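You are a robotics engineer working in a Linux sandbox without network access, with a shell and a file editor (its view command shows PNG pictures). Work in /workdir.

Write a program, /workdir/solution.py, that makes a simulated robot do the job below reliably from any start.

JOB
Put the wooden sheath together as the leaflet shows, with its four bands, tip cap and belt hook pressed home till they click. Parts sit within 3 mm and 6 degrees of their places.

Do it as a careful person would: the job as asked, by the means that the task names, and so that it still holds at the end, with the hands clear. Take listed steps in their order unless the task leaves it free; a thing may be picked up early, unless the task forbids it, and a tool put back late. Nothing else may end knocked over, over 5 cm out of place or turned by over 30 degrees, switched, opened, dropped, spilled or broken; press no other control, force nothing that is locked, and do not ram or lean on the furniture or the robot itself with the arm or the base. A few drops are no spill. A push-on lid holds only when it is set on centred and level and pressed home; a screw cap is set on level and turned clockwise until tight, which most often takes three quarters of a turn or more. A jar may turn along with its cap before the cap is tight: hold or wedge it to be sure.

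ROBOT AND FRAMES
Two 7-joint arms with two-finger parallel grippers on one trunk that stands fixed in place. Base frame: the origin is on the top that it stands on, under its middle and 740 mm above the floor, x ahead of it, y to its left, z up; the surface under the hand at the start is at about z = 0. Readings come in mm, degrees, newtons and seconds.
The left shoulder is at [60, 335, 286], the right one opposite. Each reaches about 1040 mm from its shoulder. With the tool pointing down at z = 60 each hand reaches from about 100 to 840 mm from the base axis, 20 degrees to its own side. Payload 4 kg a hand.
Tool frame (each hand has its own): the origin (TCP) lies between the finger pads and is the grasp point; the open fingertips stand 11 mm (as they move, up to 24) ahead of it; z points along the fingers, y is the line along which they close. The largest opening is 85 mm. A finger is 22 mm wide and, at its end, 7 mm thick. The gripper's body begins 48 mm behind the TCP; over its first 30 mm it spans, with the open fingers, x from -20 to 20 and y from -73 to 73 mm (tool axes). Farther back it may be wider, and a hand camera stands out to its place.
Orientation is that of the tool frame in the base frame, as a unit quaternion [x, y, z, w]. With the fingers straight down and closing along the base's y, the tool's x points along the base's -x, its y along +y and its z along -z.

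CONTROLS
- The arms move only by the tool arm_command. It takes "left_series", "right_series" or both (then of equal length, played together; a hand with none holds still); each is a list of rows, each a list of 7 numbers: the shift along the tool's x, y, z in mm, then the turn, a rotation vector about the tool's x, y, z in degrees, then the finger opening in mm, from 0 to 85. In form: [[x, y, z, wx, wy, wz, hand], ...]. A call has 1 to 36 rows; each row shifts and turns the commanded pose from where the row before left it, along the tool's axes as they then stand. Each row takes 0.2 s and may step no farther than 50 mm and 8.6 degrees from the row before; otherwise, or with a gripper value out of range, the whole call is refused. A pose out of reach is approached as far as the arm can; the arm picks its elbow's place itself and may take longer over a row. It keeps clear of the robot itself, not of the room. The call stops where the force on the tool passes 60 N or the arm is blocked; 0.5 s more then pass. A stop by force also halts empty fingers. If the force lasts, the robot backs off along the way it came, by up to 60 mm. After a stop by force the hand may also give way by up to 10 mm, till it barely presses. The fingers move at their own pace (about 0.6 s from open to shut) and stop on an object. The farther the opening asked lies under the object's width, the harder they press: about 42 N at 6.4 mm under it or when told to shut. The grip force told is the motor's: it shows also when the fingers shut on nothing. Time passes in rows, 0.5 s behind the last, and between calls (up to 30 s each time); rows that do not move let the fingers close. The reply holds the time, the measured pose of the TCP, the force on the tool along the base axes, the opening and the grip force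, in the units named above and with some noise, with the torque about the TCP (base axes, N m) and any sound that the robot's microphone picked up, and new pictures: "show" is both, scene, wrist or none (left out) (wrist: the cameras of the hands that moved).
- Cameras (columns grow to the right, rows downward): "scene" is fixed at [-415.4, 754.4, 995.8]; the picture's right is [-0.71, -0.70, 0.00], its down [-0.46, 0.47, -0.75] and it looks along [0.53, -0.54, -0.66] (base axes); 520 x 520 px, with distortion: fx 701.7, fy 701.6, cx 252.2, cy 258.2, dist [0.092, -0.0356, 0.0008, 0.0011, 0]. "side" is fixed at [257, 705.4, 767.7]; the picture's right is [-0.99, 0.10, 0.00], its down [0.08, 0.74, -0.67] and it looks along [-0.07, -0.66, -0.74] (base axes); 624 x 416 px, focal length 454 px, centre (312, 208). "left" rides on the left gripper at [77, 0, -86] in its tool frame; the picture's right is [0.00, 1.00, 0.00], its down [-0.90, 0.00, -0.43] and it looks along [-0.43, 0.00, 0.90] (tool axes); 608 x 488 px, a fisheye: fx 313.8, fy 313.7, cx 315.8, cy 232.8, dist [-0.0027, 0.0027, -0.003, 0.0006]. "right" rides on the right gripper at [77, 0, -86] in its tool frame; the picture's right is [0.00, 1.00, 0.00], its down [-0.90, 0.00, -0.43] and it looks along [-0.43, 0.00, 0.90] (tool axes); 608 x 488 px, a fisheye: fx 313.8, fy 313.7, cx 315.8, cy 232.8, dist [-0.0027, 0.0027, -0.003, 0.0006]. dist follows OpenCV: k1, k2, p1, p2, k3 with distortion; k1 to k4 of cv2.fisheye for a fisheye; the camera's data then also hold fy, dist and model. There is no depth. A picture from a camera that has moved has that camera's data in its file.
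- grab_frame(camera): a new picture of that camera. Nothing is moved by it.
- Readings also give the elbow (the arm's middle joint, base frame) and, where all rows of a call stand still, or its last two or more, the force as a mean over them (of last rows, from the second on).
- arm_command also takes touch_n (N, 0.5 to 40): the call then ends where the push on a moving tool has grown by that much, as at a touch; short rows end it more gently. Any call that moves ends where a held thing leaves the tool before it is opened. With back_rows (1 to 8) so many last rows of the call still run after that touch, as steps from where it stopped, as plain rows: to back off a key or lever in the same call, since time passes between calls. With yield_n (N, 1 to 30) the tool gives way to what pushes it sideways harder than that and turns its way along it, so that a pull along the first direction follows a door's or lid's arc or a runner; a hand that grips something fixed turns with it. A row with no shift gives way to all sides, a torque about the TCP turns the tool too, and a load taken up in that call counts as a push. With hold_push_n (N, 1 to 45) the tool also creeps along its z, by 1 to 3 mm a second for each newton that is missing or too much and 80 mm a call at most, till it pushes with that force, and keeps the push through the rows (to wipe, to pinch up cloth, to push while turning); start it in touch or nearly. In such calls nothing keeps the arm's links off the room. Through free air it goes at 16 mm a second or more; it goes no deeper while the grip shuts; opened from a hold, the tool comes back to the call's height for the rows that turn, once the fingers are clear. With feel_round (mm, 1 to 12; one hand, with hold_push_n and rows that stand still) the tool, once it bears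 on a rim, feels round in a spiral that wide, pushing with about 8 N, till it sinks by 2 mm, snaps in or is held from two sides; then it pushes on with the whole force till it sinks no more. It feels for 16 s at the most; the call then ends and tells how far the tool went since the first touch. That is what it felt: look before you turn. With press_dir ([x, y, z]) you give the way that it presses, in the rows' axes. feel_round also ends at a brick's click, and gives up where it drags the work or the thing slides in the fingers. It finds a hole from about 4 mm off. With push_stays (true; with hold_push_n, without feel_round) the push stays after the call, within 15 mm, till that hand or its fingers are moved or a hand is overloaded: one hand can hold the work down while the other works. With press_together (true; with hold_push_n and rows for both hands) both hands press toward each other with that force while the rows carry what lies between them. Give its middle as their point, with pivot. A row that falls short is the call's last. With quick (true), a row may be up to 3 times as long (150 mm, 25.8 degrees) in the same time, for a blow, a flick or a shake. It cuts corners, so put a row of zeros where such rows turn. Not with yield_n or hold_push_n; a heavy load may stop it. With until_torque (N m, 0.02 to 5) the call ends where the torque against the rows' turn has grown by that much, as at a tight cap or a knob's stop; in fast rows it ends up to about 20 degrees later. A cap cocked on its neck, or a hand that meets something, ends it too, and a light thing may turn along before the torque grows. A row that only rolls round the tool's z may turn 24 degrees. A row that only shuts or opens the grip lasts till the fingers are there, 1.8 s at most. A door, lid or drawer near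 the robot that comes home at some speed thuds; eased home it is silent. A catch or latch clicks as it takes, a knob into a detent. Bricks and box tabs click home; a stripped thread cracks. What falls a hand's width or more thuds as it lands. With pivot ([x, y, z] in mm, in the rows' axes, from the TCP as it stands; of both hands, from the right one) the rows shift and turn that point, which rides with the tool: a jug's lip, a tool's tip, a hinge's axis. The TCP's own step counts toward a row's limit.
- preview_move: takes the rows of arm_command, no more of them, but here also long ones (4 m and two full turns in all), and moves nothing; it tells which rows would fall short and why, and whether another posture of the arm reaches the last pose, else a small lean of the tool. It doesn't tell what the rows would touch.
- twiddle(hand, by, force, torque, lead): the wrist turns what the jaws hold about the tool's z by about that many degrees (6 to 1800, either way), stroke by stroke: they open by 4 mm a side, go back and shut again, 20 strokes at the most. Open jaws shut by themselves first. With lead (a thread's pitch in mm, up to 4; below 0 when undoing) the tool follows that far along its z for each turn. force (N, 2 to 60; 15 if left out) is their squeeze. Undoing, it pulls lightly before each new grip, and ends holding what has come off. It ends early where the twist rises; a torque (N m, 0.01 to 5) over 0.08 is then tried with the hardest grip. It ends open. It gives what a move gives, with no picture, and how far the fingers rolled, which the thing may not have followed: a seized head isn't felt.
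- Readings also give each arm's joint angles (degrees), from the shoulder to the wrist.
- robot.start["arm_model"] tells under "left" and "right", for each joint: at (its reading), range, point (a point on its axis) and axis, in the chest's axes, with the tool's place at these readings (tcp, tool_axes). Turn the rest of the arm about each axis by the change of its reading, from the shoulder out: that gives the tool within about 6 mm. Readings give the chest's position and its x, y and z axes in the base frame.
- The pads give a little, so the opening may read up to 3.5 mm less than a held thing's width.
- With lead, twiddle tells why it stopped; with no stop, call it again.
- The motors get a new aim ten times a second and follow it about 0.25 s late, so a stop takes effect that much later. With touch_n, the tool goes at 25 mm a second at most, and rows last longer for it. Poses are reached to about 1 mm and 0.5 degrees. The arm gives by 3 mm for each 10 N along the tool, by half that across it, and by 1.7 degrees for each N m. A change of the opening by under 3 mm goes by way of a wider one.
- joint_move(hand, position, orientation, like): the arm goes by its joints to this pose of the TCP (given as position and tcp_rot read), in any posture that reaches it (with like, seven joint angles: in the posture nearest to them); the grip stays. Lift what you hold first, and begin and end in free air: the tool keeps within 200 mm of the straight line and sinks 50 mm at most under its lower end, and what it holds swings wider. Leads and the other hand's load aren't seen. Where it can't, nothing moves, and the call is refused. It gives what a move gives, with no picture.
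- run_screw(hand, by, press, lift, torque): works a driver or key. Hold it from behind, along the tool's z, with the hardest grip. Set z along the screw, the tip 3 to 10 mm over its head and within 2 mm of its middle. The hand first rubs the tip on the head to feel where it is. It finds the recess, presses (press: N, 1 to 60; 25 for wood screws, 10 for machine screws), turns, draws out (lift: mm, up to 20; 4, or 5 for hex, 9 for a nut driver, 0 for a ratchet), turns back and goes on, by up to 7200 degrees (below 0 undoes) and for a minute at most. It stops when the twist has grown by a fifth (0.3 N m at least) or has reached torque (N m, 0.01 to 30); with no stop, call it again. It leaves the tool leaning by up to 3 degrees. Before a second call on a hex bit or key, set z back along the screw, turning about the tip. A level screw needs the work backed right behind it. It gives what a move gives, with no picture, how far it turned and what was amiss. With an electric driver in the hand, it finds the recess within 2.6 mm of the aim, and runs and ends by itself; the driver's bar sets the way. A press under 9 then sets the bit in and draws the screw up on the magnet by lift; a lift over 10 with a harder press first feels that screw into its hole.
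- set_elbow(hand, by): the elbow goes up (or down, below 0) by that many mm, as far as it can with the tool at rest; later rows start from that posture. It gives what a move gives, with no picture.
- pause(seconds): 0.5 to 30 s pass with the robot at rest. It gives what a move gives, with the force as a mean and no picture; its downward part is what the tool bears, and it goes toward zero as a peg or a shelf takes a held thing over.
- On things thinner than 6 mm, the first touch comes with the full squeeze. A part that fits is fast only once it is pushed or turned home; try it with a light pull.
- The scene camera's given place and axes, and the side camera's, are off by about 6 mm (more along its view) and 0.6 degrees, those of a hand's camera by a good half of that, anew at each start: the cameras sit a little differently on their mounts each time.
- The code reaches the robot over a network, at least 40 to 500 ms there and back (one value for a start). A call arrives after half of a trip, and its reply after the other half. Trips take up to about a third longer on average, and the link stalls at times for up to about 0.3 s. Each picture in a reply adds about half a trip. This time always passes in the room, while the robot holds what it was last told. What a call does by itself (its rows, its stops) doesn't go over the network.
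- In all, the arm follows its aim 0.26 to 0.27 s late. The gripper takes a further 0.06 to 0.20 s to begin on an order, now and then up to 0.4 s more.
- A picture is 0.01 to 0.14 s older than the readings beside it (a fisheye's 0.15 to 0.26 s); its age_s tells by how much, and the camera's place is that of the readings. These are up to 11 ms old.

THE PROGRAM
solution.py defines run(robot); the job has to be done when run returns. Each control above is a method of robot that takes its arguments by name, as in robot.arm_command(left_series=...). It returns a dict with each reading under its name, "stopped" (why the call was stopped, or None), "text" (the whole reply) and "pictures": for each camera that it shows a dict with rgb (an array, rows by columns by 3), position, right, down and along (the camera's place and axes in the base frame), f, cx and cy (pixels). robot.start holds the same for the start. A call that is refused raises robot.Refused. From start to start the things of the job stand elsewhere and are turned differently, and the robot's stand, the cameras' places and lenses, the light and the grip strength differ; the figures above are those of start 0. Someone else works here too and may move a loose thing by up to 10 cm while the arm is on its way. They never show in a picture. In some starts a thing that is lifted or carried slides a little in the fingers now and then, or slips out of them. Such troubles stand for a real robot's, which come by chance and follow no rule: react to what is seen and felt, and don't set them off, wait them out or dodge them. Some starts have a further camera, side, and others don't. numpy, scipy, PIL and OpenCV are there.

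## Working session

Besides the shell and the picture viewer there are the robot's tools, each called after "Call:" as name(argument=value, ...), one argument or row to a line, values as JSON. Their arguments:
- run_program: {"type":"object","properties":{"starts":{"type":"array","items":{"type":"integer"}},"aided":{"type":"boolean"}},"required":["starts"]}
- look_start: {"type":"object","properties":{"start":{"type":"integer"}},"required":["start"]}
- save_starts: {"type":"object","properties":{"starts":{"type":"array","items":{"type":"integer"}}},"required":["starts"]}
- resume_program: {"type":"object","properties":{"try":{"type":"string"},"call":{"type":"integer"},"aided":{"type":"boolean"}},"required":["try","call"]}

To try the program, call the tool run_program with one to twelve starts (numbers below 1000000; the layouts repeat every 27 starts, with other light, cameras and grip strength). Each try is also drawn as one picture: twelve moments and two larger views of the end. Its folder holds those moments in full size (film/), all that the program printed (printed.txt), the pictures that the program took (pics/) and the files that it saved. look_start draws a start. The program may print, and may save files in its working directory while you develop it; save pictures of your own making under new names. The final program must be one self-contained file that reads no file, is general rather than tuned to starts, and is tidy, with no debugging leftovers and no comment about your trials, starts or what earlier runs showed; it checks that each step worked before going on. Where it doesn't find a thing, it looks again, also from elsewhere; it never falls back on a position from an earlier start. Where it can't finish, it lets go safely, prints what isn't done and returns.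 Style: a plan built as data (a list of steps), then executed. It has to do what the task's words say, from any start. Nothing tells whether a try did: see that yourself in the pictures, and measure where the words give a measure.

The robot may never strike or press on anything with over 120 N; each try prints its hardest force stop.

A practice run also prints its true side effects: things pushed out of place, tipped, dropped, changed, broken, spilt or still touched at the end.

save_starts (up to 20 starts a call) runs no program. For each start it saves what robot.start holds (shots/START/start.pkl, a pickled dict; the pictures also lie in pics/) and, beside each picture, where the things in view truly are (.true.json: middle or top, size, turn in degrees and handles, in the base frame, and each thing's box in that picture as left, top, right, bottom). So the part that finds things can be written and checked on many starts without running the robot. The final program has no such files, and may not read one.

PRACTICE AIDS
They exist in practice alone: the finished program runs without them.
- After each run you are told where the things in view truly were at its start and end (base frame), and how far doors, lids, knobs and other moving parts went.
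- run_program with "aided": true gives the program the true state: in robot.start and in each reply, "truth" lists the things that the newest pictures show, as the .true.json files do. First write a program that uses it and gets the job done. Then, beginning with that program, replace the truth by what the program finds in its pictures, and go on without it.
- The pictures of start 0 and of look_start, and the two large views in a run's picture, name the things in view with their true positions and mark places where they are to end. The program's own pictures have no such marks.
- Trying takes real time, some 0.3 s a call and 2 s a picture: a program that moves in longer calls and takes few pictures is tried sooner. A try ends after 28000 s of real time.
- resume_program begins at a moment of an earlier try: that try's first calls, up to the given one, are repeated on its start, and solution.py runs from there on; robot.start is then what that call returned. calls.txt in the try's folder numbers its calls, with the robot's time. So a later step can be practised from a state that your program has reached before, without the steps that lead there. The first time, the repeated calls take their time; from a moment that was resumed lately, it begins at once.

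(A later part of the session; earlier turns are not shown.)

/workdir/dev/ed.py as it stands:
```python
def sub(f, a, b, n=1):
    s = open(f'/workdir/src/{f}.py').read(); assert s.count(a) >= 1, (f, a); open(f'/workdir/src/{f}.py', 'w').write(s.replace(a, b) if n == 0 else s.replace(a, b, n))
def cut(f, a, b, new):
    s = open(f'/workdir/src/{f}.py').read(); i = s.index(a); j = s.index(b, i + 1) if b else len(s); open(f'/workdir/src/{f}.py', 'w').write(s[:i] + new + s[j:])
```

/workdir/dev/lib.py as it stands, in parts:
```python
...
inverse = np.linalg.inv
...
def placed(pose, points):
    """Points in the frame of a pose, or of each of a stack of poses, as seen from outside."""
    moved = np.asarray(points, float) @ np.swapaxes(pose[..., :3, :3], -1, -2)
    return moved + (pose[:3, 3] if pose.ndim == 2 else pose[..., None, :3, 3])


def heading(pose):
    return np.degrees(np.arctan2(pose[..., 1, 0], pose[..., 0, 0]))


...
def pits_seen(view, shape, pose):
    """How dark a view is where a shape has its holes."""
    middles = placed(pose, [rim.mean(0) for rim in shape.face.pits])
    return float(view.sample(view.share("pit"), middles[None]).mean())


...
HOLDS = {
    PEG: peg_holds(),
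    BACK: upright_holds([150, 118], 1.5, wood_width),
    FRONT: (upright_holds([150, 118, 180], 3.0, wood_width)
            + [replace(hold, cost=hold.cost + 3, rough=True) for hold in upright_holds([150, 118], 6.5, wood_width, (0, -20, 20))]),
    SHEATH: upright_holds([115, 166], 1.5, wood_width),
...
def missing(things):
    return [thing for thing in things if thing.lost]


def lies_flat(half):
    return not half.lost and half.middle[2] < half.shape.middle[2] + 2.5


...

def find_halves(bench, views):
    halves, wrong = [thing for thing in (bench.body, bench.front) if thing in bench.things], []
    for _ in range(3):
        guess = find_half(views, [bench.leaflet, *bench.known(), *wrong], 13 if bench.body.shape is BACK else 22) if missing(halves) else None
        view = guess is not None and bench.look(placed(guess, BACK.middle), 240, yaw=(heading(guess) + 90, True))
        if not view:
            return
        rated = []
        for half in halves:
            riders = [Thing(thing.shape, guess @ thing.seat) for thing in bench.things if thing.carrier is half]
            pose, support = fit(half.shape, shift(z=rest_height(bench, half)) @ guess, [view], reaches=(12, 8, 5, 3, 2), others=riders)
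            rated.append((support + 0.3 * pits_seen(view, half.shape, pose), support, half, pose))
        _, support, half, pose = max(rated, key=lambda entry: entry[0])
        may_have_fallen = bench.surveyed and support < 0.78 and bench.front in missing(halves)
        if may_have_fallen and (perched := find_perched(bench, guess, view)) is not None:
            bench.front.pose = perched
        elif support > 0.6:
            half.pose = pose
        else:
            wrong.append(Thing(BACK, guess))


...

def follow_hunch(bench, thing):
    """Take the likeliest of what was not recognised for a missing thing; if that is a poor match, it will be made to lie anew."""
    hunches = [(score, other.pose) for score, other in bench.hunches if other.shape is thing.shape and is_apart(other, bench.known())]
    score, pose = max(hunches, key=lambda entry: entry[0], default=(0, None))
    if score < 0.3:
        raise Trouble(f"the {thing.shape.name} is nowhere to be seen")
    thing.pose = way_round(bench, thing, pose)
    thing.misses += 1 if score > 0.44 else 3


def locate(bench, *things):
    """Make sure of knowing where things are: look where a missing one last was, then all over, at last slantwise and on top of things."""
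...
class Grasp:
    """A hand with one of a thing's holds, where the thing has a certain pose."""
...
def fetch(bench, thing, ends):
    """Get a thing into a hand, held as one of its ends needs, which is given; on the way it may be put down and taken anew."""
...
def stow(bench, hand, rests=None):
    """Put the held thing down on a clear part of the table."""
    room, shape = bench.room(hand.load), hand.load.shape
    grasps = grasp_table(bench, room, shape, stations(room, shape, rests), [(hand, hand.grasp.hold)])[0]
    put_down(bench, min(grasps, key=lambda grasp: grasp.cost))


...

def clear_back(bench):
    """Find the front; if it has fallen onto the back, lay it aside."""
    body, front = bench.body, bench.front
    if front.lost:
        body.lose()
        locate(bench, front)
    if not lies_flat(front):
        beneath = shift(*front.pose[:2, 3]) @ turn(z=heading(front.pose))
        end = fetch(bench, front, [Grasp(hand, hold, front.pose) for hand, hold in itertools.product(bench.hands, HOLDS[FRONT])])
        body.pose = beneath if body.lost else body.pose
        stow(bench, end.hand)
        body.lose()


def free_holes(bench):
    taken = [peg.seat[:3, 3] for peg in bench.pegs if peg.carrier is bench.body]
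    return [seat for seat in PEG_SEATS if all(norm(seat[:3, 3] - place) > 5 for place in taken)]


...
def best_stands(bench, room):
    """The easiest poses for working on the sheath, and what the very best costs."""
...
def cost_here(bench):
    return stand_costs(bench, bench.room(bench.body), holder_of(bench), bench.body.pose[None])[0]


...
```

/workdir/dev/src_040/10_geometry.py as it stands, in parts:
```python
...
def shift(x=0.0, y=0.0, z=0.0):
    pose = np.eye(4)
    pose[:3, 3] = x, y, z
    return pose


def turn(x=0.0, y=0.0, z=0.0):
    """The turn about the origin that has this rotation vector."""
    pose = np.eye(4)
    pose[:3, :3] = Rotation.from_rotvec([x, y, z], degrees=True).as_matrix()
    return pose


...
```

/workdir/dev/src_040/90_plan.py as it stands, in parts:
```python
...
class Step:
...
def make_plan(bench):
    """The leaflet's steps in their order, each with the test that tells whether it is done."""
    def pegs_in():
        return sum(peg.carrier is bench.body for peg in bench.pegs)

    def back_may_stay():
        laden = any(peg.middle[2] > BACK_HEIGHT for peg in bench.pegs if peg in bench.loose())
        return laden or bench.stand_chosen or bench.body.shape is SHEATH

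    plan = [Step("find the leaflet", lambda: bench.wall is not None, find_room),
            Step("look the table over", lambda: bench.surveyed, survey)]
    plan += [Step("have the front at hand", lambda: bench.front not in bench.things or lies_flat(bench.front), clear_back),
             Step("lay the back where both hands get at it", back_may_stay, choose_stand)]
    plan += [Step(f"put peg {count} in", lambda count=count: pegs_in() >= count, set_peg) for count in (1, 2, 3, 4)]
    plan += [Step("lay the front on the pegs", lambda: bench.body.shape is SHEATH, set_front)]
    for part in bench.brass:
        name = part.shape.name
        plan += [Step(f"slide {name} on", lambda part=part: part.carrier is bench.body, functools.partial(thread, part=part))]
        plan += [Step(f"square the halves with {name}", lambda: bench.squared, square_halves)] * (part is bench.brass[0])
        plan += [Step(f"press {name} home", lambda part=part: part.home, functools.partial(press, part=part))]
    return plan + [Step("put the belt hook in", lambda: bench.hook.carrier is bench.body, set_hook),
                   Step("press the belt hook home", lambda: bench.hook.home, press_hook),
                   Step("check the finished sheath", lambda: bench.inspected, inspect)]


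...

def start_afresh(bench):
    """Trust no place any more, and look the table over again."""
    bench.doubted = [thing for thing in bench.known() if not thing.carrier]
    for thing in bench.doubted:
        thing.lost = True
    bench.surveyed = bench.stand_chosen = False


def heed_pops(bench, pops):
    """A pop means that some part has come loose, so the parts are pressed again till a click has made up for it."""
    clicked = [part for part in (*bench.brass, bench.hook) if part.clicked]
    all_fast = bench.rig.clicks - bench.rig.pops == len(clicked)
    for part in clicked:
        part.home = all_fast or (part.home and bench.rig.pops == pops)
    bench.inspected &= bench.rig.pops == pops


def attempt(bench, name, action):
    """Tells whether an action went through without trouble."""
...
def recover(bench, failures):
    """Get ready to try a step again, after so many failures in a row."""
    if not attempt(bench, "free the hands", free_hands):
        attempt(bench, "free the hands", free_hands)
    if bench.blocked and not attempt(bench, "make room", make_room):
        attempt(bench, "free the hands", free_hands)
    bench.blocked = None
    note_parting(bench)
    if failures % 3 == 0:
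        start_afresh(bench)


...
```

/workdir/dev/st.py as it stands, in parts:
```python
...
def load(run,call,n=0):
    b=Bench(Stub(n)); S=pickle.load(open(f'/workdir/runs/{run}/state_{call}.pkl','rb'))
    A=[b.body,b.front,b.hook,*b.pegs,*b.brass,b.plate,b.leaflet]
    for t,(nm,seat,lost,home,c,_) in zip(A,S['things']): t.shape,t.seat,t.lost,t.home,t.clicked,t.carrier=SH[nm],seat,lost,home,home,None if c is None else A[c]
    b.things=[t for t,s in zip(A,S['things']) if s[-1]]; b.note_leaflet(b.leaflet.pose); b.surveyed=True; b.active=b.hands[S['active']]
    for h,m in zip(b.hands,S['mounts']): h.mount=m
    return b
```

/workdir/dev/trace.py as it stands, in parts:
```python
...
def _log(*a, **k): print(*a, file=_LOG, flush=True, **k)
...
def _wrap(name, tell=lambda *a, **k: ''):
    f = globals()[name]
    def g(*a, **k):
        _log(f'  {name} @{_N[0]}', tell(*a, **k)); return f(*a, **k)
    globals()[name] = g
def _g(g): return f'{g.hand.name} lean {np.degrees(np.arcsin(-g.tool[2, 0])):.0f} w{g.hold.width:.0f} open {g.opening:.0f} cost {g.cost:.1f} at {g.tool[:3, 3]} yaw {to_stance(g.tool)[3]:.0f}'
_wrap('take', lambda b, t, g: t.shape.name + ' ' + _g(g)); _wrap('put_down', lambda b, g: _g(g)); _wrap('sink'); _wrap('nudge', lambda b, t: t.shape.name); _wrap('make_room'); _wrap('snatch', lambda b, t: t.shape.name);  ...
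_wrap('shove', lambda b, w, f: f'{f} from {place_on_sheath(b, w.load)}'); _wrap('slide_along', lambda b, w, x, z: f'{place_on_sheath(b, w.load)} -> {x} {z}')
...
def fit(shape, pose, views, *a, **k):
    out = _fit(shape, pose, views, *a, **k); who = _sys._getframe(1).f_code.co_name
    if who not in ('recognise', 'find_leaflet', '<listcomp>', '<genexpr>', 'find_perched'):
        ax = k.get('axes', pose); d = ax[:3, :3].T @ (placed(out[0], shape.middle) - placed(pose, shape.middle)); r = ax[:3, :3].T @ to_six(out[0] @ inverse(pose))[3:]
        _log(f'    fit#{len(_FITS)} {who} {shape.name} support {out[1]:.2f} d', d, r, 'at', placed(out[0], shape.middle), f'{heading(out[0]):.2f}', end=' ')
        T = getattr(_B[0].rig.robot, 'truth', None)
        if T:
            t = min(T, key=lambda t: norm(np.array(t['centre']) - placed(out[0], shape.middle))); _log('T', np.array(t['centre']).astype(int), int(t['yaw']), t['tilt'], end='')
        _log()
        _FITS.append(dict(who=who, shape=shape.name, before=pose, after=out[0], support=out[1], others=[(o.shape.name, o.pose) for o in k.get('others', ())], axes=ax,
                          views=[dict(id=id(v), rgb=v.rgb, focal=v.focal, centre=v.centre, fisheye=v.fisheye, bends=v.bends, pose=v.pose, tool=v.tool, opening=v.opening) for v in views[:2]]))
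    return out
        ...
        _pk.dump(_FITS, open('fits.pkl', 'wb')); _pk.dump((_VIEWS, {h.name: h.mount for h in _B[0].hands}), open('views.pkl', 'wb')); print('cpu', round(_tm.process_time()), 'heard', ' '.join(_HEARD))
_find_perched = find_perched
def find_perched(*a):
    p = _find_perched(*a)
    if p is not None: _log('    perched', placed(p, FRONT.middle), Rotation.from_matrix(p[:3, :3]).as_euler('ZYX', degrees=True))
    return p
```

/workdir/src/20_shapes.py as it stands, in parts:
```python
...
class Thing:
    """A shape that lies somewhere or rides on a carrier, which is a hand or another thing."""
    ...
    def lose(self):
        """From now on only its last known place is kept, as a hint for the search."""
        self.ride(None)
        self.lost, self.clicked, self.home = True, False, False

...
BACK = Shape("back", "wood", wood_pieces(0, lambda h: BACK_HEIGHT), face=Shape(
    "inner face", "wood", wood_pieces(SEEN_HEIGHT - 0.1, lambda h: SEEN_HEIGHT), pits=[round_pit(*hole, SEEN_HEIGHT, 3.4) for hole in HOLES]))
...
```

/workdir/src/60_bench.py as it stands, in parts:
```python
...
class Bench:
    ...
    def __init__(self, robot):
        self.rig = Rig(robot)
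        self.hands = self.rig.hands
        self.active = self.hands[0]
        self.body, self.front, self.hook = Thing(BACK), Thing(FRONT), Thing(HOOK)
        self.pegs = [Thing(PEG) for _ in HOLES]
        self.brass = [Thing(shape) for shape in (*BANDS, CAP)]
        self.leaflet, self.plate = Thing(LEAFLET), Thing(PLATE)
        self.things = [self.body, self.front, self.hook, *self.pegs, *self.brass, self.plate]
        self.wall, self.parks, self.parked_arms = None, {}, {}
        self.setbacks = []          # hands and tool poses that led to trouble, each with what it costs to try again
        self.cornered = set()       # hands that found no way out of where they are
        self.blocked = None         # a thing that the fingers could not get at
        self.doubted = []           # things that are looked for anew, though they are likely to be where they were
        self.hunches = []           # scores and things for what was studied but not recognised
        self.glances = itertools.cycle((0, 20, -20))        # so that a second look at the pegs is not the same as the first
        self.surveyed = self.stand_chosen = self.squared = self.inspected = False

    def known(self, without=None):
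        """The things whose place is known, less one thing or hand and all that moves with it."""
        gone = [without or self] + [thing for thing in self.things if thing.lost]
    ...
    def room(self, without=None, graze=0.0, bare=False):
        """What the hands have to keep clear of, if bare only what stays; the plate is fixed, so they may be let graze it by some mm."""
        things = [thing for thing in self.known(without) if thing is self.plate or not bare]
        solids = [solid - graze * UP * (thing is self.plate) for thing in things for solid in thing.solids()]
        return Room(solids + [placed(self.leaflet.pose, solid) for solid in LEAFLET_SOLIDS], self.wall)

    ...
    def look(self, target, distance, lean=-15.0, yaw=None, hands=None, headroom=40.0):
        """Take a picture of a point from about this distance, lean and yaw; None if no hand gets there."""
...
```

```bash
cd /workdir/dev; export OMP_NUM_THREADS=1; cat st.py | head -20; python - <<'E'
from st import *
b=load('040_start176',173,14)
P,c=best_stands(b,b.room(b.body)); print(c,cost_here(b))
for p in P[:3]: print(placed(p,BACK.middle).round(),heading(p),placed(inverse(p),(556,169,8)).round())
E
(python kin.py 0 $(seq 0 2 26) > /tmp/a.txt &) ; python kin.py 0 $(seq 1 2 26) > /tmp/b.txt; sleep 12; cat /tmp/a.txt /tmp/b.txt | cut -c1-150
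```

```text
import sys,pickle; sys.path.insert(0,'/workdir/dev')
from stub import *
SH={s.name:s for s in (BACK,FRONT,SHEATH,PEG,CAP,HOOK,PLATE,LEAFLET,*BANDS)}
def load(run,call,n=0):
    b=Bench(Stub(n)); S=pickle.load(open(f'/workdir/runs/{run}/state_{call}.pkl','rb'))
    A=[b.body,b.front,b.hook,*b.pegs,*b.brass,b.plate,b.leaflet]
    for t,(nm,seat,lost,home,c,_) in zip(A,S['things']): t.shape,t.seat,t.lost,t.home,t.clicked,t.carrier=SH[nm],seat,lost,home,home,None if c is None else A[c]
    b.things=[t for t,s in zip(A,S['things']) if s[-1]]; b.note_leaflet(b.leaflet.pose); b.surveyed=True; b.active=b.hands[S['active']]
    for h,m in zip(b.hands,S['mounts']): h.mount=m
    return b
2.3598293292623227 inf
[620. 180.   6.] 89.99999999999999 [153.  71.   8.]
[600. 200.   6.] 89.99999999999999 [133.  51.   8.]
[480. 180.   6.] 100.0 [140. -66.   8.]
0 0 OK  17s rows 2646 takes 6 1 1 7 1 2 2 2 2 1 worst 1.2 ['put peg 4 in: no way was found to move the peg'] 
2 2 OK  6s rows 2302 takes 4 0 1 7 1 2 2 1 1 1 worst 3.5 [] 
4 4 OK  7s rows 2453 takes 4 0 1 7 2 2 2 2 1 1 worst 1.6 [] 
6 6 OK  13s rows 2596 takes 5 1 1 6 1 2 2 2 2 1 worst 1.2 [] 
8 8 OK  20s rows 2583 takes 4 1 1 6 2 2 2 2 2 1 worst 3.4 ['put the belt hook in: no way was found to move the belt hook', 'snatched True belt hook [ 
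10 10 OK  10s rows 2501 takes 4 0 1 7 1 2 2 2 2 2 worst 1.5 [] 
12 12 OK  8s rows 2458 takes 4 1 1 6 2 2 2 1 1 1 worst 1.8 [] 
14 14 OK  12s rows 2606 takes 5 1 1 6 1 2 2 1 2 2 worst 5.9 [] 
16 16 OK  10s rows 2367 takes 4 1 1 6 1 1 2 1 2 1 worst 6.2 [] 
1 1 OK  5s rows 2348 takes 4 1 1 6 1 1 1 1 2 1 worst 2.2 [] 
3 3 OK  7s rows 2342 takes 4 0 1 7 1 2 2 1 2 1 worst 1.6 [] 
5 5 OK  5s rows 2276 takes 4 0 1 7 1 2 1 2 1 1 worst 1.0 [] 
7 7 OK  9s rows 2833 takes 4 0 1 8 2 2 2 2 2 1 worst 3.3 [] 
9 9 OK  14s rows 2476 takes 6 1 1 6 1 1 1 1 2 1 worst 1.9 [] 
11 11 OK  10s rows 2406 takes 4 1 1 6 2 2 2 2 2 1 worst 2.1 [] 
13 13 OK  7s rows 2253 takes 4 0 1 7 1 2 2 2 1 1 worst 0.8 [] 
15 15 OK  7s rows 2391 takes 4 0 1 7 1 2 2 2 1 1 worst 3.1 [] 
17 17 OK  6s rows 2291 takes 4 0 1 7 2 2 1 1 1 1 worst 1.2 [] 
19 19 OK  5s rows 2082 takes 4 0 1 7 1 2 1 1 1 1 worst 1.3 [] 
21 21 OK  8s rows 2386 takes 4 0 1 7 1 2 2 2 2 1 worst 2.8 [] 
23 23 OK  7s rows 2312 takes 4 0 1 7 1 2 2 1 2 1 worst 0.9 [] 
25 25 OK  6s rows 2278 takes 4 0 1 7 1 2 2 1 1 1 worst 2.0 [] 
```

```bash
cd /workdir/dev; export OMP_NUM_THREADS=1; tail -5 /tmp/a.txt | cut -c1-120; cat > e.py <<'E'
from ed import *
cut('65_survey','def find_perched(','def find_halves(','''def perched_pose(shape, guess, views):
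    """The score and pose at which a half best fits near a guess, if it may lie on something or lean against it."""
    middle, rated = placed(guess, BACK.middle), []
    for flip, aside, (z, roll, pitch) in itertools.product((0, 180), (0, -16, 16), PERCHES):
        frame = shift(*middle[:2], z) @ turn(z=heading(guess) + flip)
        pose = frame @ shift(y=aside) @ turn(roll, pitch) @ shift(-shape.middle[0])
        pose, support = fit(shape, pose, views, (30, 30, 1, 1, 0.3, 15), (14, 10, 7, 5, 3, 2), axes=frame)
        rated.append((support + 0.3 * np.mean([pits_seen(view, shape, pose) for view in views]), pose))
    return max(rated, key=lambda entry: entry[0])


def find_perched(bench, halves, guess, view):
    """Look from both sides whether one of some halves has fallen onto something near a guess; tells whether so."""
    sides = (bench.look(placed(guess, BACK.middle), 240, 15, (heading(guess) + side, False)) for side in (90, -90))
    views = [view, *filter(None, sides)]
    for half in halves[::-1]:
        score, pose = perched_pose(half.shape, guess, views)
        if score > 0.55 and pits_seen(view, half.shape, pose) > 0.4 * (half is bench.front):
            if not lies_flat(Thing(half.shape, pose)):
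                half.pose = pose
            return not half.lost
    return False


''')
sub('65_survey','''        may_have_fallen = bench.surveyed and support < 0.78 and bench.front in missing(halves)
        if may_have_fallen and (perched := find_perched(bench, guess, view)) is not None:
            bench.front.pose = perched
        elif support > 0.6:
''','''        fallen = [each for each in missing(halves) if bench.surveyed and support < (0.78 if each is bench.front else 0.65)]
        if fallen and find_perched(bench, fallen, guess, view):
            continue
        if support > 0.6:
''')
sub('65_survey','''recognised


def find_room''','''recognised
# How a half that has fallen may lie: its height, roll and pitch.
PERCHES = [(11, 0, 0), (20, 0, 0), (10, 21, 0), (10, -21, 0), (5, 12, 0), (5, -12, 0), (15, 0, 5), (15, 0, -5), (30, 0, 9), (30, 0, -9)]


def find_room''')
cut('75_joining','def clear_back(','def free_holes(','''def pick_up(bench, thing):
    """Take a thing up in whichever way; gives the hand."""
    return fetch(bench, thing, [Grasp(hand, hold, thing.pose) for hand, hold in itertools.product(bench.hands, HOLDS[thing.shape])]).hand


def level_front(bench):
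    """Find the front; if it has fallen onto something, which most likely is the back, lay it aside."""
    body, front = bench.body, bench.front
    if front.lost:
        body.lose()
        locate(bench, front)
    if not lies_flat(front):
        beneath = shift(*front.pose[:2, 3]) @ turn(z=heading(front.pose))
        hand = pick_up(bench, front)
        body.pose = beneath if body.lost else body.pose
        stow(bench, hand)
        body.lose()


def level_body(bench):
    """Find the back or sheath; if it has fallen onto something, lay it aside and see what has become of that."""
    locate(bench, bench.body)
    if not lies_flat(bench.body):
        stow(bench, pick_up(bench, bench.body))
        start_afresh(bench)


''')
s=open('/workdir/src/90_plan.py').read(); i=s.index('def start_afresh'); j=s.index('def heed_pops'); f=s[i:j]
cut('90_plan','def start_afresh','def heed_pops','')
sub('65_survey','def follow_hunch(',f+'def follow_hunch(')
sub('90_plan','''lies_flat(bench.front), clear_back),
''','''lies_flat(bench.front), level_front),
             Step("have the back at hand", lambda: lies_flat(bench.body), level_body),
''')
sub('90_plan','''    if not attempt(bench, "free the hands", free_hands):
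''','''    if failures > 1:
        bench.setbacks += [(hand, hand.grasp.tool, 1) for hand in bench.hands if hand.load]
    if not attempt(bench, "free the hands", free_hands):
''')
E
python e.py; python - <<'E'
s=open('trace.py').read(); i=s.index('_find_perched = find_perched')
s=s[:i]+'''_perched_pose = perched_pose
def perched_pose(sh, *a):
    s, p = _perched_pose(sh, *a)
    _log('    perched', sh.name, f'{s:.2f}', placed(p, sh.middle), Rotation.from_matrix(p[:3, :3]).as_euler('ZYX', degrees=True))
    return s, p
'''
open('trace.py','w').write(s.replace("'<genexpr>', 'find_perched')","'<genexpr>', 'perched_pose')").replace("_wrap('stow');","_wrap('stow'); _wrap('follow_hunch');"))
E
cd ..; ./build.sh dev/trace.py; sed -n 1,75p src/30_views.py; grep -n "def turn" -A6 src/10_geometry.py
```

```text
18 18 OK  10s rows 2324 takes 5 1 1 7 1 2 2 1 1 1 worst 2.1 ['put peg 4 in: no way was found to move the peg'] 
20 20 OK  10s rows 2447 takes 4 1 1 6 2 2 2 2 2 1 worst 3.2 [] 
22 22 OK  7s rows 2236 takes 4 0 1 7 1 2 2 2 1 1 worst 0.9 [] 
24 24 OK  8s rows 2417 takes 4 0 1 7 2 2 2 2 1 1 worst 3.5 [] 
26 26 OK  7s rows 2338 takes 4 1 1 6 1 2 2 1 1 1 worst 2.5 [] 
# ---------------------------------------------------------------- pictures

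def values_at(image, pixels):
    return cv2.remap(image, pixels.astype(np.float32), None, cv2.INTER_LINEAR, borderMode=cv2.BORDER_REPLICATE)


def ramp(value, zero, one):
    return np.clip((value - zero) / (one - zero), 0, 1)


def grown(image, by):
    return cv2.dilate(image, np.ones((2 * by + 1,) * 2, np.uint8))


def closed(image, by):
    """An image with its dark gaps filled."""
    return cv2.morphologyEx(image, cv2.MORPH_CLOSE, np.ones((2 * by + 1,) * 2, np.uint8))


def glint(red, yellow, light):
    """The white highlights on brass."""
    return ramp(red, -0.04, -0.16) * ramp(light, 0.05, 0.25) * grown(ramp(yellow, 0.25, 0.4), 12)


# From a picture's tones: how surely a pixel has a colour, and an image that falls by about 1 where that colour ends.
SHARES = {
    "paper": lambda red, yellow, light: closed(ramp(red, -0.05, -0.11) * ramp(light, -0.1, 0.15) * ramp(yellow, 0.03, 0), 12),
    "wood": lambda red, yellow, light: ramp(yellow + 0.3 * light, 0.08, 0.17) * ramp(yellow, 0.42, 0.3),
    "brass": lambda red, yellow, light: np.minimum(ramp(yellow, 0.2, 0.38) + glint(red, yellow, light), 1),
    "dark": lambda red, yellow, light: ramp(red - 0.1 * light, 0.11, 0.23) * ramp(yellow, 0.36, 0.26) * ramp(light, 0.1, -0.1),
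    "pit": lambda red, yellow, light: ramp(closed(light, 8) - light, 0.15, 0.5),
}
SHADES = {
    "paper": lambda red, yellow, light: light - 3 * red,
    "wood": lambda red, yellow, light: 0.8 * np.exp(light) + 2 * np.minimum(yellow, 0.15),
    "brass": lambda red, yellow, light: np.minimum(np.maximum(1.8 * yellow, 0) + 0.9 * glint(red, yellow, light), 1),
    "dark": lambda red, yellow, light: 1.5 * np.minimum(red, 0.3) - np.exp(light),
}


class View:
    """A picture and the camera that took it."""

    def __init__(self, picture, hand=None):
        self.rgb, self.hand, self.images = picture["rgb"], hand, {}
        self.focal = np.array([picture["f"], picture.get("fy", picture["f"])])
        self.centre = np.array([picture["cx"], picture["cy"]])
        self.fisheye = picture.get("model") == "fisheye"
        self.bends = np.array(picture.get("dist", [0.0]))[:4 if self.fisheye else 2]
        u, _, vt = np.linalg.svd(np.stack([picture["right"], picture["down"], picture["along"]], 1))
        self.told = shift(*picture["position"])
        self.told[:3, :3] = u @ vt
        if hand:
            self.tool, self.opening = hand.tool, hand.width

    @property
    def pose(self):
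        return self.tool @ self.hand.mount if self.hand else self.told

    @property
    def eye(self):
        return self.pose[:3, 3]

    def stretch(self, t):
        return 1 + t * t * np.polyval(self.bends[::-1], t * t)

    def pixels(self, points):
        pose = self.pose
        local = (points - pose[:3, 3]) @ pose[:3, :3]
        off = np.maximum(norm(local[..., :2]), 1e-9)
        t = np.arctan2(off, local[..., 2])
        t = np.minimum(t, 1.6) if self.fisheye else np.tan(np.minimum(t, 0.9))
        return local[..., :2] * (t * self.stretch(t) / off)[..., None] * self.focal + self.centre

    def rays(self, pixels):
31:def turn(x=0.0, y=0.0, z=0.0):
32-    """The turn about the origin that has this rotation vector."""
33-    pose = np.eye(4)
34-    pose[:3, :3] = Rotation.from_rotvec([x, y, z], degrees=True).as_matrix()
35-    return pose
36-
37-
```

```bash
cd /workdir; wc -l src/*.py; cat build.sh; ls dev | head -80
```

```text
    23 src/00_head.py
   111 src/10_geometry.py
   175 src/20_shapes.py
   193 src/30_views.py
   178 src/40_finding.py
   331 src/50_arms.py
    87 src/55_holds.py
   138 src/60_bench.py
   264 src/65_survey.py
   319 src/70_handling.py
   161 src/75_joining.py
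   324 src/80_banding.py
   147 src/90_plan.py
  2451 total
#!/bin/bash
# usage: build.sh [dev tail ...]
cd /workdir
python - "$@" <<'P'
import glob,sys
text='\n\n\n'.join(open(f).read().strip('\n') for f in sorted(glob.glob('src/*.py')))+'\n'
open('dev/lib.py','w').write(text)
open('solution.py','w').write(text+''.join('\n\n'+open(f).read() for f in sys.argv[1:]))
P
python -c "import solution" 
a1.py
a2.py
a3.py
a4.py
ba0.py
ba1.py
base0.py
base1.py
bz.py
c1.py
c2.py
c3.py
c4.py
c5.py
cam0.py
cap2.py
capstat.py
capv.py
collect.py
ds.py
e.py
e1.py
e10.py
e11.py
e12.py
e13.py
e14.py
e2.py
e3.py
e4.py
e5.py
e6.py
e7.py
e8.py
e9.py
ed.py
f.sh
fit0.py
fit1.py
frontstat.py
fv.py
h0.py
halves.pkl
hookstat.py
hz.py
j0.py
jt.py
k0.py
k1.py
k3.py
k4.py
k5.py
k6.py
kin.py
lay.py
lf.py
lib.py
lo.py
lo2.py
lo3.py
lo4.py
m1.py
m2.py
mounts.pkl
mounts2.pkl
ov.py
p1.py
p10.py
p2.py
p3.py
p4.py
p5.py
p6.py
p7.py
p8.py
p9.py
pile.py
plates.pkl
q1.py
q2.py
```

```bash
cd /workdir; cat src/65_survey.py src/90_plan.py
```

```text
# ---------------------------------------------------------------- looking the table over

SURE = 0.53         # the least score at which a thing counts as recognised
# How a half that has fallen may lie: its height, roll and pitch.
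PERCHES = [(11, 0, 0), (20, 0, 0), (10, 21, 0), (10, -21, 0), (5, 12, 0), (5, -12, 0), (15, 0, 5), (15, 0, -5), (30, 0, 9), (30, 0, -9)]


def find_room(bench):
    """Find the leaflet, and with it the wall, before any wide move; if need be the hands rise and look round."""
    hands = {hand.name: hand for hand in bench.hands}
    views = [View(picture, hands.get(name)) for name, picture in bench.rig.robot.start["pictures"].items()]
    rolls = {hand: min(-50, 50, key=lambda roll: abs(posture(hand.side, hand.tool @ turn(z=roll))[2])) for hand in bench.hands}
    for _ in range(5):
        pose = find_leaflet(views)
        if pose is not None:
            return bench.note_leaflet(pose)
        for hand in bench.hands:
            hand.rise(max(330 - hand.tool[2, 3], 0))
            hand.move(hand.tool @ turn(z=rolls[hand]), still=1)
            views.append(hand.picture())
    raise Trouble("the leaflet is not in sight")


def sweep(bench, spots, distance=380.0, lean=-15.0):
    views = [bench.look(np.array([x, y, 0.0]), distance, lean) for x, y in spots]
    return [view for view in views if view]


def table_spots(bench):
    """Points to look at so that the whole table is seen, in a zigzag along the wall."""
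    normal = bench.wall[0]
    if abs(normal[0]) > 0.5:
        return np.array([(x, y) for k, y in enumerate((400, 130, -130, -400)) for x in (380, 130)[::(-1) ** k]])
    return np.array([(x, normal[1] * y) for k, x in enumerate((130, 380, 630, 880)) for y in (60, -190)[::(-1) ** k]])


def calibrate_camera(bench, hand):
    middle = bench.free_spot(hand)
    for spot in (middle, middle + (-70, 120 * hand.side, 0)):
        toward = np.degrees(np.arctan2(*(shoulder_of(hand.side) - spot)[1::-1]))
        stances = [(-110, -15, 230, (0, 70)), (-60, 15, 190, (-60, 0)), (0, -15, 190, (0, -90)),
                   (0, -15, 190, (0, 90)), (60, 15, 230, (60, 0)), (110, -15, 190, (0, -70))]
        views = [bench.look(spot + placed(turn(z=toward), (*aside, 0)), distance, lean, (toward + yaw, False), [hand])
                 for yaw, lean, distance, aside in stances]
        if calibrate(hand, [view for view in views if view], spot) >= 35:
            return


def missing(things):
    return [thing for thing in things if thing.lost]


def lies_flat(half):
    return not half.lost and half.middle[2] < half.shape.middle[2] + 2.5


def perched_pose(shape, guess, views):
    """The score and pose at which a half best fits near a guess, if it may lie on something or lean against it."""
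    middle, rated = placed(guess, BACK.middle), []
    for flip, aside, (z, roll, pitch) in itertools.product((0, 180), (0, -16, 16), PERCHES):
        frame = shift(*middle[:2], z) @ turn(z=heading(guess) + flip)
        pose = frame @ shift(y=aside) @ turn(roll, pitch) @ shift(-shape.middle[0])
        pose, support = fit(shape, pose, views, (30, 30, 1, 1, 0.3, 15), (14, 10, 7, 5, 3, 2), axes=frame)
        rated.append((support + 0.3 * np.mean([pits_seen(view, shape, pose) for view in views]), pose))
    return max(rated, key=lambda entry: entry[0])


def find_perched(bench, halves, guess, view):
    """Look from both sides whether one of some halves has fallen onto something near a guess; tells whether so."""
    sides = (bench.look(placed(guess, BACK.middle), 240, 15, (heading(guess) + side, False)) for side in (90, -90))
    views = [view, *filter(None, sides)]
    for half in halves[::-1]:
        score, pose = perched_pose(half.shape, guess, views)
        if score > 0.55 and pits_seen(view, half.shape, pose) > 0.4 * (half is bench.front):
            if not lies_flat(Thing(half.shape, pose)):
                half.pose = pose
            return not half.lost
    return False


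def find_halves(bench, views):
    halves, wrong = [thing for thing in (bench.body, bench.front) if thing in bench.things], []
    for _ in range(3):
        guess = find_half(views, [bench.leaflet, *bench.known(), *wrong], 13 if bench.body.shape is BACK else 22) if missing(halves) else None
        view = guess is not None and bench.look(placed(guess, BACK.middle), 240, yaw=(heading(guess) + 90, True))
        if not view:
            return
        rated = []
        for half in halves:
            riders = [Thing(thing.shape, guess @ thing.seat) for thing in bench.things if thing.carrier is half]
            pose, support = fit(half.shape, shift(z=rest_height(bench, half)) @ guess, [view], reaches=(12, 8, 5, 3, 2), others=riders)
            rated.append((support + 0.3 * pits_seen(view, half.shape, pose), support, half, pose))
        _, support, half, pose = max(rated, key=lambda entry: entry[0])
        fallen = [each for each in missing(halves) if bench.surveyed and support < (0.78 if each is bench.front else 0.65)]
        if fallen and find_perched(bench, fallen, guess, view):
            continue
        if support > 0.6:
            half.pose = pose
        else:
            wrong.append(Thing(BACK, guess))


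def rest_height(bench, thing):
    """How far the bands on a thing keep it off the table."""
    return 1.8 * any(band.carrier is thing for band in bench.brass)


def study(bench, views, spot, shapes, floor):
    """Each shape's score and pose from a close look at a spot, and from a slanting one where that leaves doubt."""
    view = bench.look(spot, 175) or bench.look(spot, 260)
    if not view:
        return None
    results = [recognise([view, *views], shape, spot, floor, bench.known()) for shape in shapes]
    (score, pose), shape = max(zip(results, shapes), key=lambda entry: entry[0][0])
    middle = placed(pose, shape.middle)
    if not has_footing(bench, middle[None], floor)[0]:
        return None
    plain = shape is PEG or (shape is not HOOK and score > SURE + 0.05 and abs(pose[2, 2]) > 0.95)
    if not plain and score > SURE - 0.2 and (side := bench.look(middle, 175, 30, (heading(pose) + 90, True))):
        results = [recognise([side, view], shape, middle, floor, bench.known()) for shape in shapes]
    return results


def is_apart(thing, others):
    return all(norm(thing.middle - other.middle) > (5 if thing.shape is PEG else 14) for other in others)


def visit(bench, views, spots, shapes, floor, count):
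    """Study spots till so many showed one of the shapes; for each of those, every shape's score and pose."""
    found, seen, spots = [], [], [spot for spot in spots if bench.wall[1] - spot @ bench.wall[0] > 20][:count + 6]
    while spots and len(found) < count:
        spot = spots.pop(np.argmin([norm(spot - bench.active.tool[:3, 3]) for spot in spots[:count - len(found)]]))
        if any(norm(placed(thing.pose, thing.shape.skin) - spot).min() < 12 - 7 * (thing.shape is PEG) for thing in seen):
            continue
        if results := study(bench, views, spot, shapes, floor):
            (score, pose), shape = max(zip(results, shapes), key=lambda entry: entry[0][0])
            thing = Thing(shape, pose)
            if score < SURE and not floor:
                bench.hunches += [(score, Thing(shape, pose)) for (score, pose), shape in zip(results, shapes)]
            elif score > SURE + 0.08 * bool(floor) and is_apart(thing, seen):
                found.append(results)
                seen.append(thing)
    return found


def has_footing(bench, points, floor):
    """Whether small things at these points would lie on something so high; what stands on the back has to be clear of its holes."""
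    if floor != BACK_HEIGHT:
        feet = points[:, None] * (1, 1, 0) + np.c_[circle(1.5, 4), np.full(4, floor)]
        return np.abs(bench.room().gap(feet, wide=False)) < 5
    x, y, z = placed(inverse(bench.body.pose), points).T
    on_back = (x > -10) & (x < 338) & (y > -half_width(x) - 3) & (y < np.maximum(half_width(x), 42 - 0.5 * x) + 3)
    return on_back & ((z < BACK_HEIGHT + 5) | (norm(np.c_[x, y][:, None] - HOLES).min(1) > 4.5))


def way_round(bench, thing, pose):
    """Of the poses that look the same, the one most like the thing's last; at first, the parts point the way the halves do."""
    models = [thing] if thing.seat is not None else [other for other in (bench.leaflet, bench.body, bench.front) if not other.lost]
    return max((pose @ look for look in thing.shape.looks), key=lambda trial: sum((trial * model.pose)[:3, :3].sum() for model in models))


def find_kind(bench, views, things, z, radius, floor=0.0):
    """Find those of some like-coloured things that are missing."""
    things = missing(things)
    if not things:
        return
    shapes, colour = list(dict.fromkeys(thing.shape for thing in things)), things[0].shape.colour
    masks = [thing for thing in bench.known() if thing.shape.colour == colour or (shapes == [PEG] and not (floor and thing is bench.body))]
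    masks += [Thing(PEG, bench.body.pose @ shift(*hole, 4)) for hole in HOLES if floor == BACK_HEIGHT]
    spots = find_spots(views, colour, floor + z, radius, [bench.leaflet, *masks])
    if floor and spots:
        spots = list(np.array(spots)[has_footing(bench, np.array(spots) * (1, 1, 0), floor)])
    found = visit(bench, views, spots, shapes, floor, len(things))
    if not found:
        return
    results = [[result[shapes.index(thing.shape)] for result in found] for thing in things]
    scores = [[score + 0.3 * (thing.seat is not None and norm(thing.middle - placed(pose, thing.shape.middle)) < 5) for score, pose in row]
              for thing, row in zip(things, results)]
    for i, j in zip(*linear_sum_assignment(scores, maximize=True)):
        if results[i][j][0] > SURE - 0.08:
            things[i].pose = way_round(bench, things[i], results[i][j][1])


def take_stock(bench, views, floors=(0.0,)):
    """Find whichever of the missing things these views show; the brass parts and the hook may lie at any of some heights."""
    find_halves(bench, views)
    if bench.plate.lost and (pose := find_plate(views, [bench.leaflet, *bench.known()])) is not None:
        bench.plate.pose = pose
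    for floor in floors:
        find_kind(bench, views, bench.brass, 14, 15, floor)
        find_kind(bench, views, [bench.hook], 15, 10, floor)
    pegs = [peg for peg in bench.pegs if peg in bench.things]
    if bench.body.shape is BACK and not bench.body.lost:
        find_kind(bench, views, pegs, 8, 3.5, BACK_HEIGHT)
    find_kind(bench, views, pegs, 7, 3.5)


def survey(bench):
    """Look at everything; a thing that is not made out this time is taken to be where it was, if nothing else is there."""
    views = sweep(bench, table_spots(bench))
    for hand in sorted(bench.hands, key=lambda hand: hand is not bench.active):
        calibrate_camera(bench, hand)
    pose, support = fit(LEAFLET, bench.leaflet.pose, views, reaches=(8, 5, 3))
    if support > 0.3:
        bench.note_leaflet(pose)
    take_stock(bench, views)
    for thing in missing(bench.doubted):
        thing.lost = any(norm(other.middle - thing.middle) < 12 for other in bench.known())
    bench.surveyed = True


def start_afresh(bench):
    """Trust no place any more, and look the table over again."""
    bench.doubted = [thing for thing in bench.known() if not thing.carrier]
    for thing in bench.doubted:
        thing.lost = True
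    bench.surveyed = bench.stand_chosen = False


def follow_hunch(bench, thing):
    """Take the likeliest of what was not recognised for a missing thing; if that is a poor match, it will be made to lie anew."""
    hunches = [(score, other.pose) for score, other in bench.hunches if other.shape is thing.shape and is_apart(other, bench.known())]
    score, pose = max(hunches, key=lambda entry: entry[0], default=(0, None))
    if score < 0.3:
        raise Trouble(f"the {thing.shape.name} is nowhere to be seen")
    thing.pose = way_round(bench, thing, pose)
    thing.misses += 1 if score > 0.44 else 3


def locate(bench, *things):
    """Make sure of knowing where things are: look where a missing one last was, then all over, at last slantwise and on top of things."""
    for thing in things:
        bench.hunches = []
        if thing.lost and thing.seat is not None:
            take_stock(bench, sweep(bench, thing.middle[:2] + [(45, 45), (-45, -45)], 330, 0))
        if thing.lost:
            take_stock(bench, sweep(bench, table_spots(bench)))
        if thing.lost:
            take_stock(bench, sweep(bench, table_spots(bench) + (70, -90), lean=15), (0.0, 16.0, 25.0, 31.0))
        if thing.lost:
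            follow_hunch(bench, thing)


def look_at_body(bench, lean=-15.0, askew=0.0):
    """A picture of the whole back or sheath from its side."""
    body = bench.body
    locate(bench, body)
    view = bench.look(body.middle, 220, lean, (heading(body.pose) + 90 + askew, True))
    if not view:
        raise Trouble(f"no hand got a view of the {body.shape.name}")
    confirm(bench, body, view)
    return view


def confirm(bench, thing, view, lengthwise=True):
    """Refine where a thing lies from a close view, which has to be the clearer the more it differs; else the thing counts as lost."""
    others = [other for other in bench.known() if other is not thing]
    freedom = FLAT if lengthwise else (0.03, *FLAT[1:])
    pose, support = fit(thing.shape, thing.pose, [view], freedom, others=others, axes=turn(z=heading(thing.pose)))
    moved = norm(placed(pose, thing.shape.middle) - thing.middle)
    if support < np.interp(moved, (2, 7), (0.25 if thing.shape is PEG else 0.35, 0.6)):
        thing.lose()
        raise Trouble(f"the {thing.shape.name} is not where it was")
    thing.pose = pose
# ---------------------------------------------------------------- the plan

MOST_TRIES = 10     # of one step


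@dataclass
class Step:
    name: str
    done: callable
    action: callable
    tries: int = 0


def inspect(bench):
    look_over(bench)
    bench.inspected = all(part.home for part in (*bench.brass, bench.hook))


def make_plan(bench):
    """The leaflet's steps in their order, each with the test that tells whether it is done."""
    def pegs_in():
        return sum(peg.carrier is bench.body for peg in bench.pegs)

    def back_may_stay():
        laden = any(peg.middle[2] > BACK_HEIGHT for peg in bench.pegs if peg in bench.loose())
        return laden or bench.stand_chosen or bench.body.shape is SHEATH

    plan = [Step("find the leaflet", lambda: bench.wall is not None, find_room),
            Step("look the table over", lambda: bench.surveyed, survey)]
    plan += [Step("have the front at hand", lambda: bench.front not in bench.things or lies_flat(bench.front), level_front),
             Step("have the back at hand", lambda: lies_flat(bench.body), level_body),
             Step("lay the back where both hands get at it", back_may_stay, choose_stand)]
    plan += [Step(f"put peg {count} in", lambda count=count: pegs_in() >= count, set_peg) for count in (1, 2, 3, 4)]
    plan += [Step("lay the front on the pegs", lambda: bench.body.shape is SHEATH, set_front)]
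    for part in bench.brass:
        name = part.shape.name
        plan += [Step(f"slide {name} on", lambda part=part: part.carrier is bench.body, functools.partial(thread, part=part))]
        plan += [Step(f"square the halves with {name}", lambda: bench.squared, square_halves)] * (part is bench.brass[0])
        plan += [Step(f"press {name} home", lambda part=part: part.home, functools.partial(press, part=part))]
    return plan + [Step("put the belt hook in", lambda: bench.hook.carrier is bench.body, set_hook),
                   Step("press the belt hook home", lambda: bench.hook.home, press_hook),
                   Step("check the finished sheath", lambda: bench.inspected, inspect)]


def note_drops(bench):
    """Account for what has slipped out of the fingers."""
    for hand in bench.hands:
        if hand.load:
            hand.grip(0.0)
        if hand.load and not hand.has_load():
            thing, hand.load = hand.load, None
            if on_sheath(bench, thing):
                thing.ride(bench.body)
            elif thing is bench.body and on_sheath(bench, hand.other.load):
                thing.ride(hand.other)
            else:
                thing.lose()


def set_aside(bench, hand):
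    """Put the held thing back where it was taken from if that is clear, else on a clear spot, or failing that down where it is."""
    thing = hand.load
    try:
        if bench.room(thing).gap(placed(hand.grasp.pose, thing.shape.skin), wide=False) > -3:
            put_down(bench, hand.grasp)
        else:
            stow(bench, hand)
    except Trouble:
        hand.rise(-max(placed(thing.pose, thing.shape.points)[:, 2].min(), 0), 5, touch_n=4)
        let_go(hand, min(hand.width + 14, WIDE_OPEN))
        thing.lose()
        hand.rise(HOVER, 12)


def free_hands(bench):
    """After trouble: leave on the table whatever the hands hold, and draw them clear."""
    note_drops(bench)
    for hand in bench.hands:
        if not hand.load:
            hand.grip(hand.opening or min(hand.width + 14, WIDE_OPEN))
            hand.rise(max(70 - hand.tool[2, 3], 0), 12)
        elif on_sheath(bench, hand.load, -25) and not on_sheath(bench, hand.load):
            hand.move(shift(*35 * bench.body.pose[:3, 0]) @ hand.tool, 5, touch_n=10)
    if any(on_sheath(bench, hand.load) for hand in bench.hands):
        lay_down(bench)
    for hand in sorted(bench.hands, key=lambda hand: hand.load is not bench.body):
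        if hand.load:
            set_aside(bench, hand)


def note_parting(bench):
    """A sheath that has gone astray before any band was on it may have come apart, so it is put together anew."""
    body = bench.body
    if body.lost and body.shape is SHEATH and not any(part.carrier is body for part in bench.brass):
        body.shape = BACK
        bench.front.lose()
        bench.things += [bench.front, *bench.pegs]


def heed_pops(bench, pops):
    """A pop means that some part has come loose, so the parts are pressed again till a click has made up for it."""
    clicked = [part for part in (*bench.brass, bench.hook) if part.clicked]
    all_fast = bench.rig.clicks - bench.rig.pops == len(clicked)
    for part in clicked:
        part.home = all_fast or (part.home and bench.rig.pops == pops)
    bench.inspected &= bench.rig.pops == pops


def attempt(bench, name, action):
    """Tells whether an action went through without trouble."""
    try:
        action(bench)
    except Exception as trouble:
        print(f"{name}: {trouble}")
        return False
    return True


def recover(bench, failures):
    """Get ready to try a step again, after so many failures in a row."""
    if failures > 1:
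        bench.setbacks += [(hand, hand.grasp.tool, 1) for hand in bench.hands if hand.load]
    if not attempt(bench, "free the hands", free_hands):
        attempt(bench, "free the hands", free_hands)
    if bench.blocked and not attempt(bench, "make room", make_room):
        attempt(bench, "free the hands", free_hands)
    bench.blocked = None
    note_parting(bench)
    if failures % 3 == 0:
        start_afresh(bench)


def run(robot):
    bench, failures = Bench(robot), 0
    plan = make_plan(bench)
    while (step := next((step for step in plan if not step.done()), None)) and step.tries < MOST_TRIES:
        step.tries, clicks, pops = step.tries + 1, bench.rig.clicks, bench.rig.pops
        attempt(bench, "unwind the arms", Bench.unwind)
        failures = 0 if attempt(bench, step.name, step.action) else failures + 1
        if failures:
            recover(bench, failures)
        if (bench.rig.clicks, bench.rig.pops) != (clicks, pops):
            heed_pops(bench, pops)
    for hand in bench.hands:
        hand.rise(max(150 - hand.tool[2, 3], 0))
    left = [step.name for step in plan if not step.done()]
    print("Not done: " + ", ".join(left) if left else "The sheath is put together.")
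```

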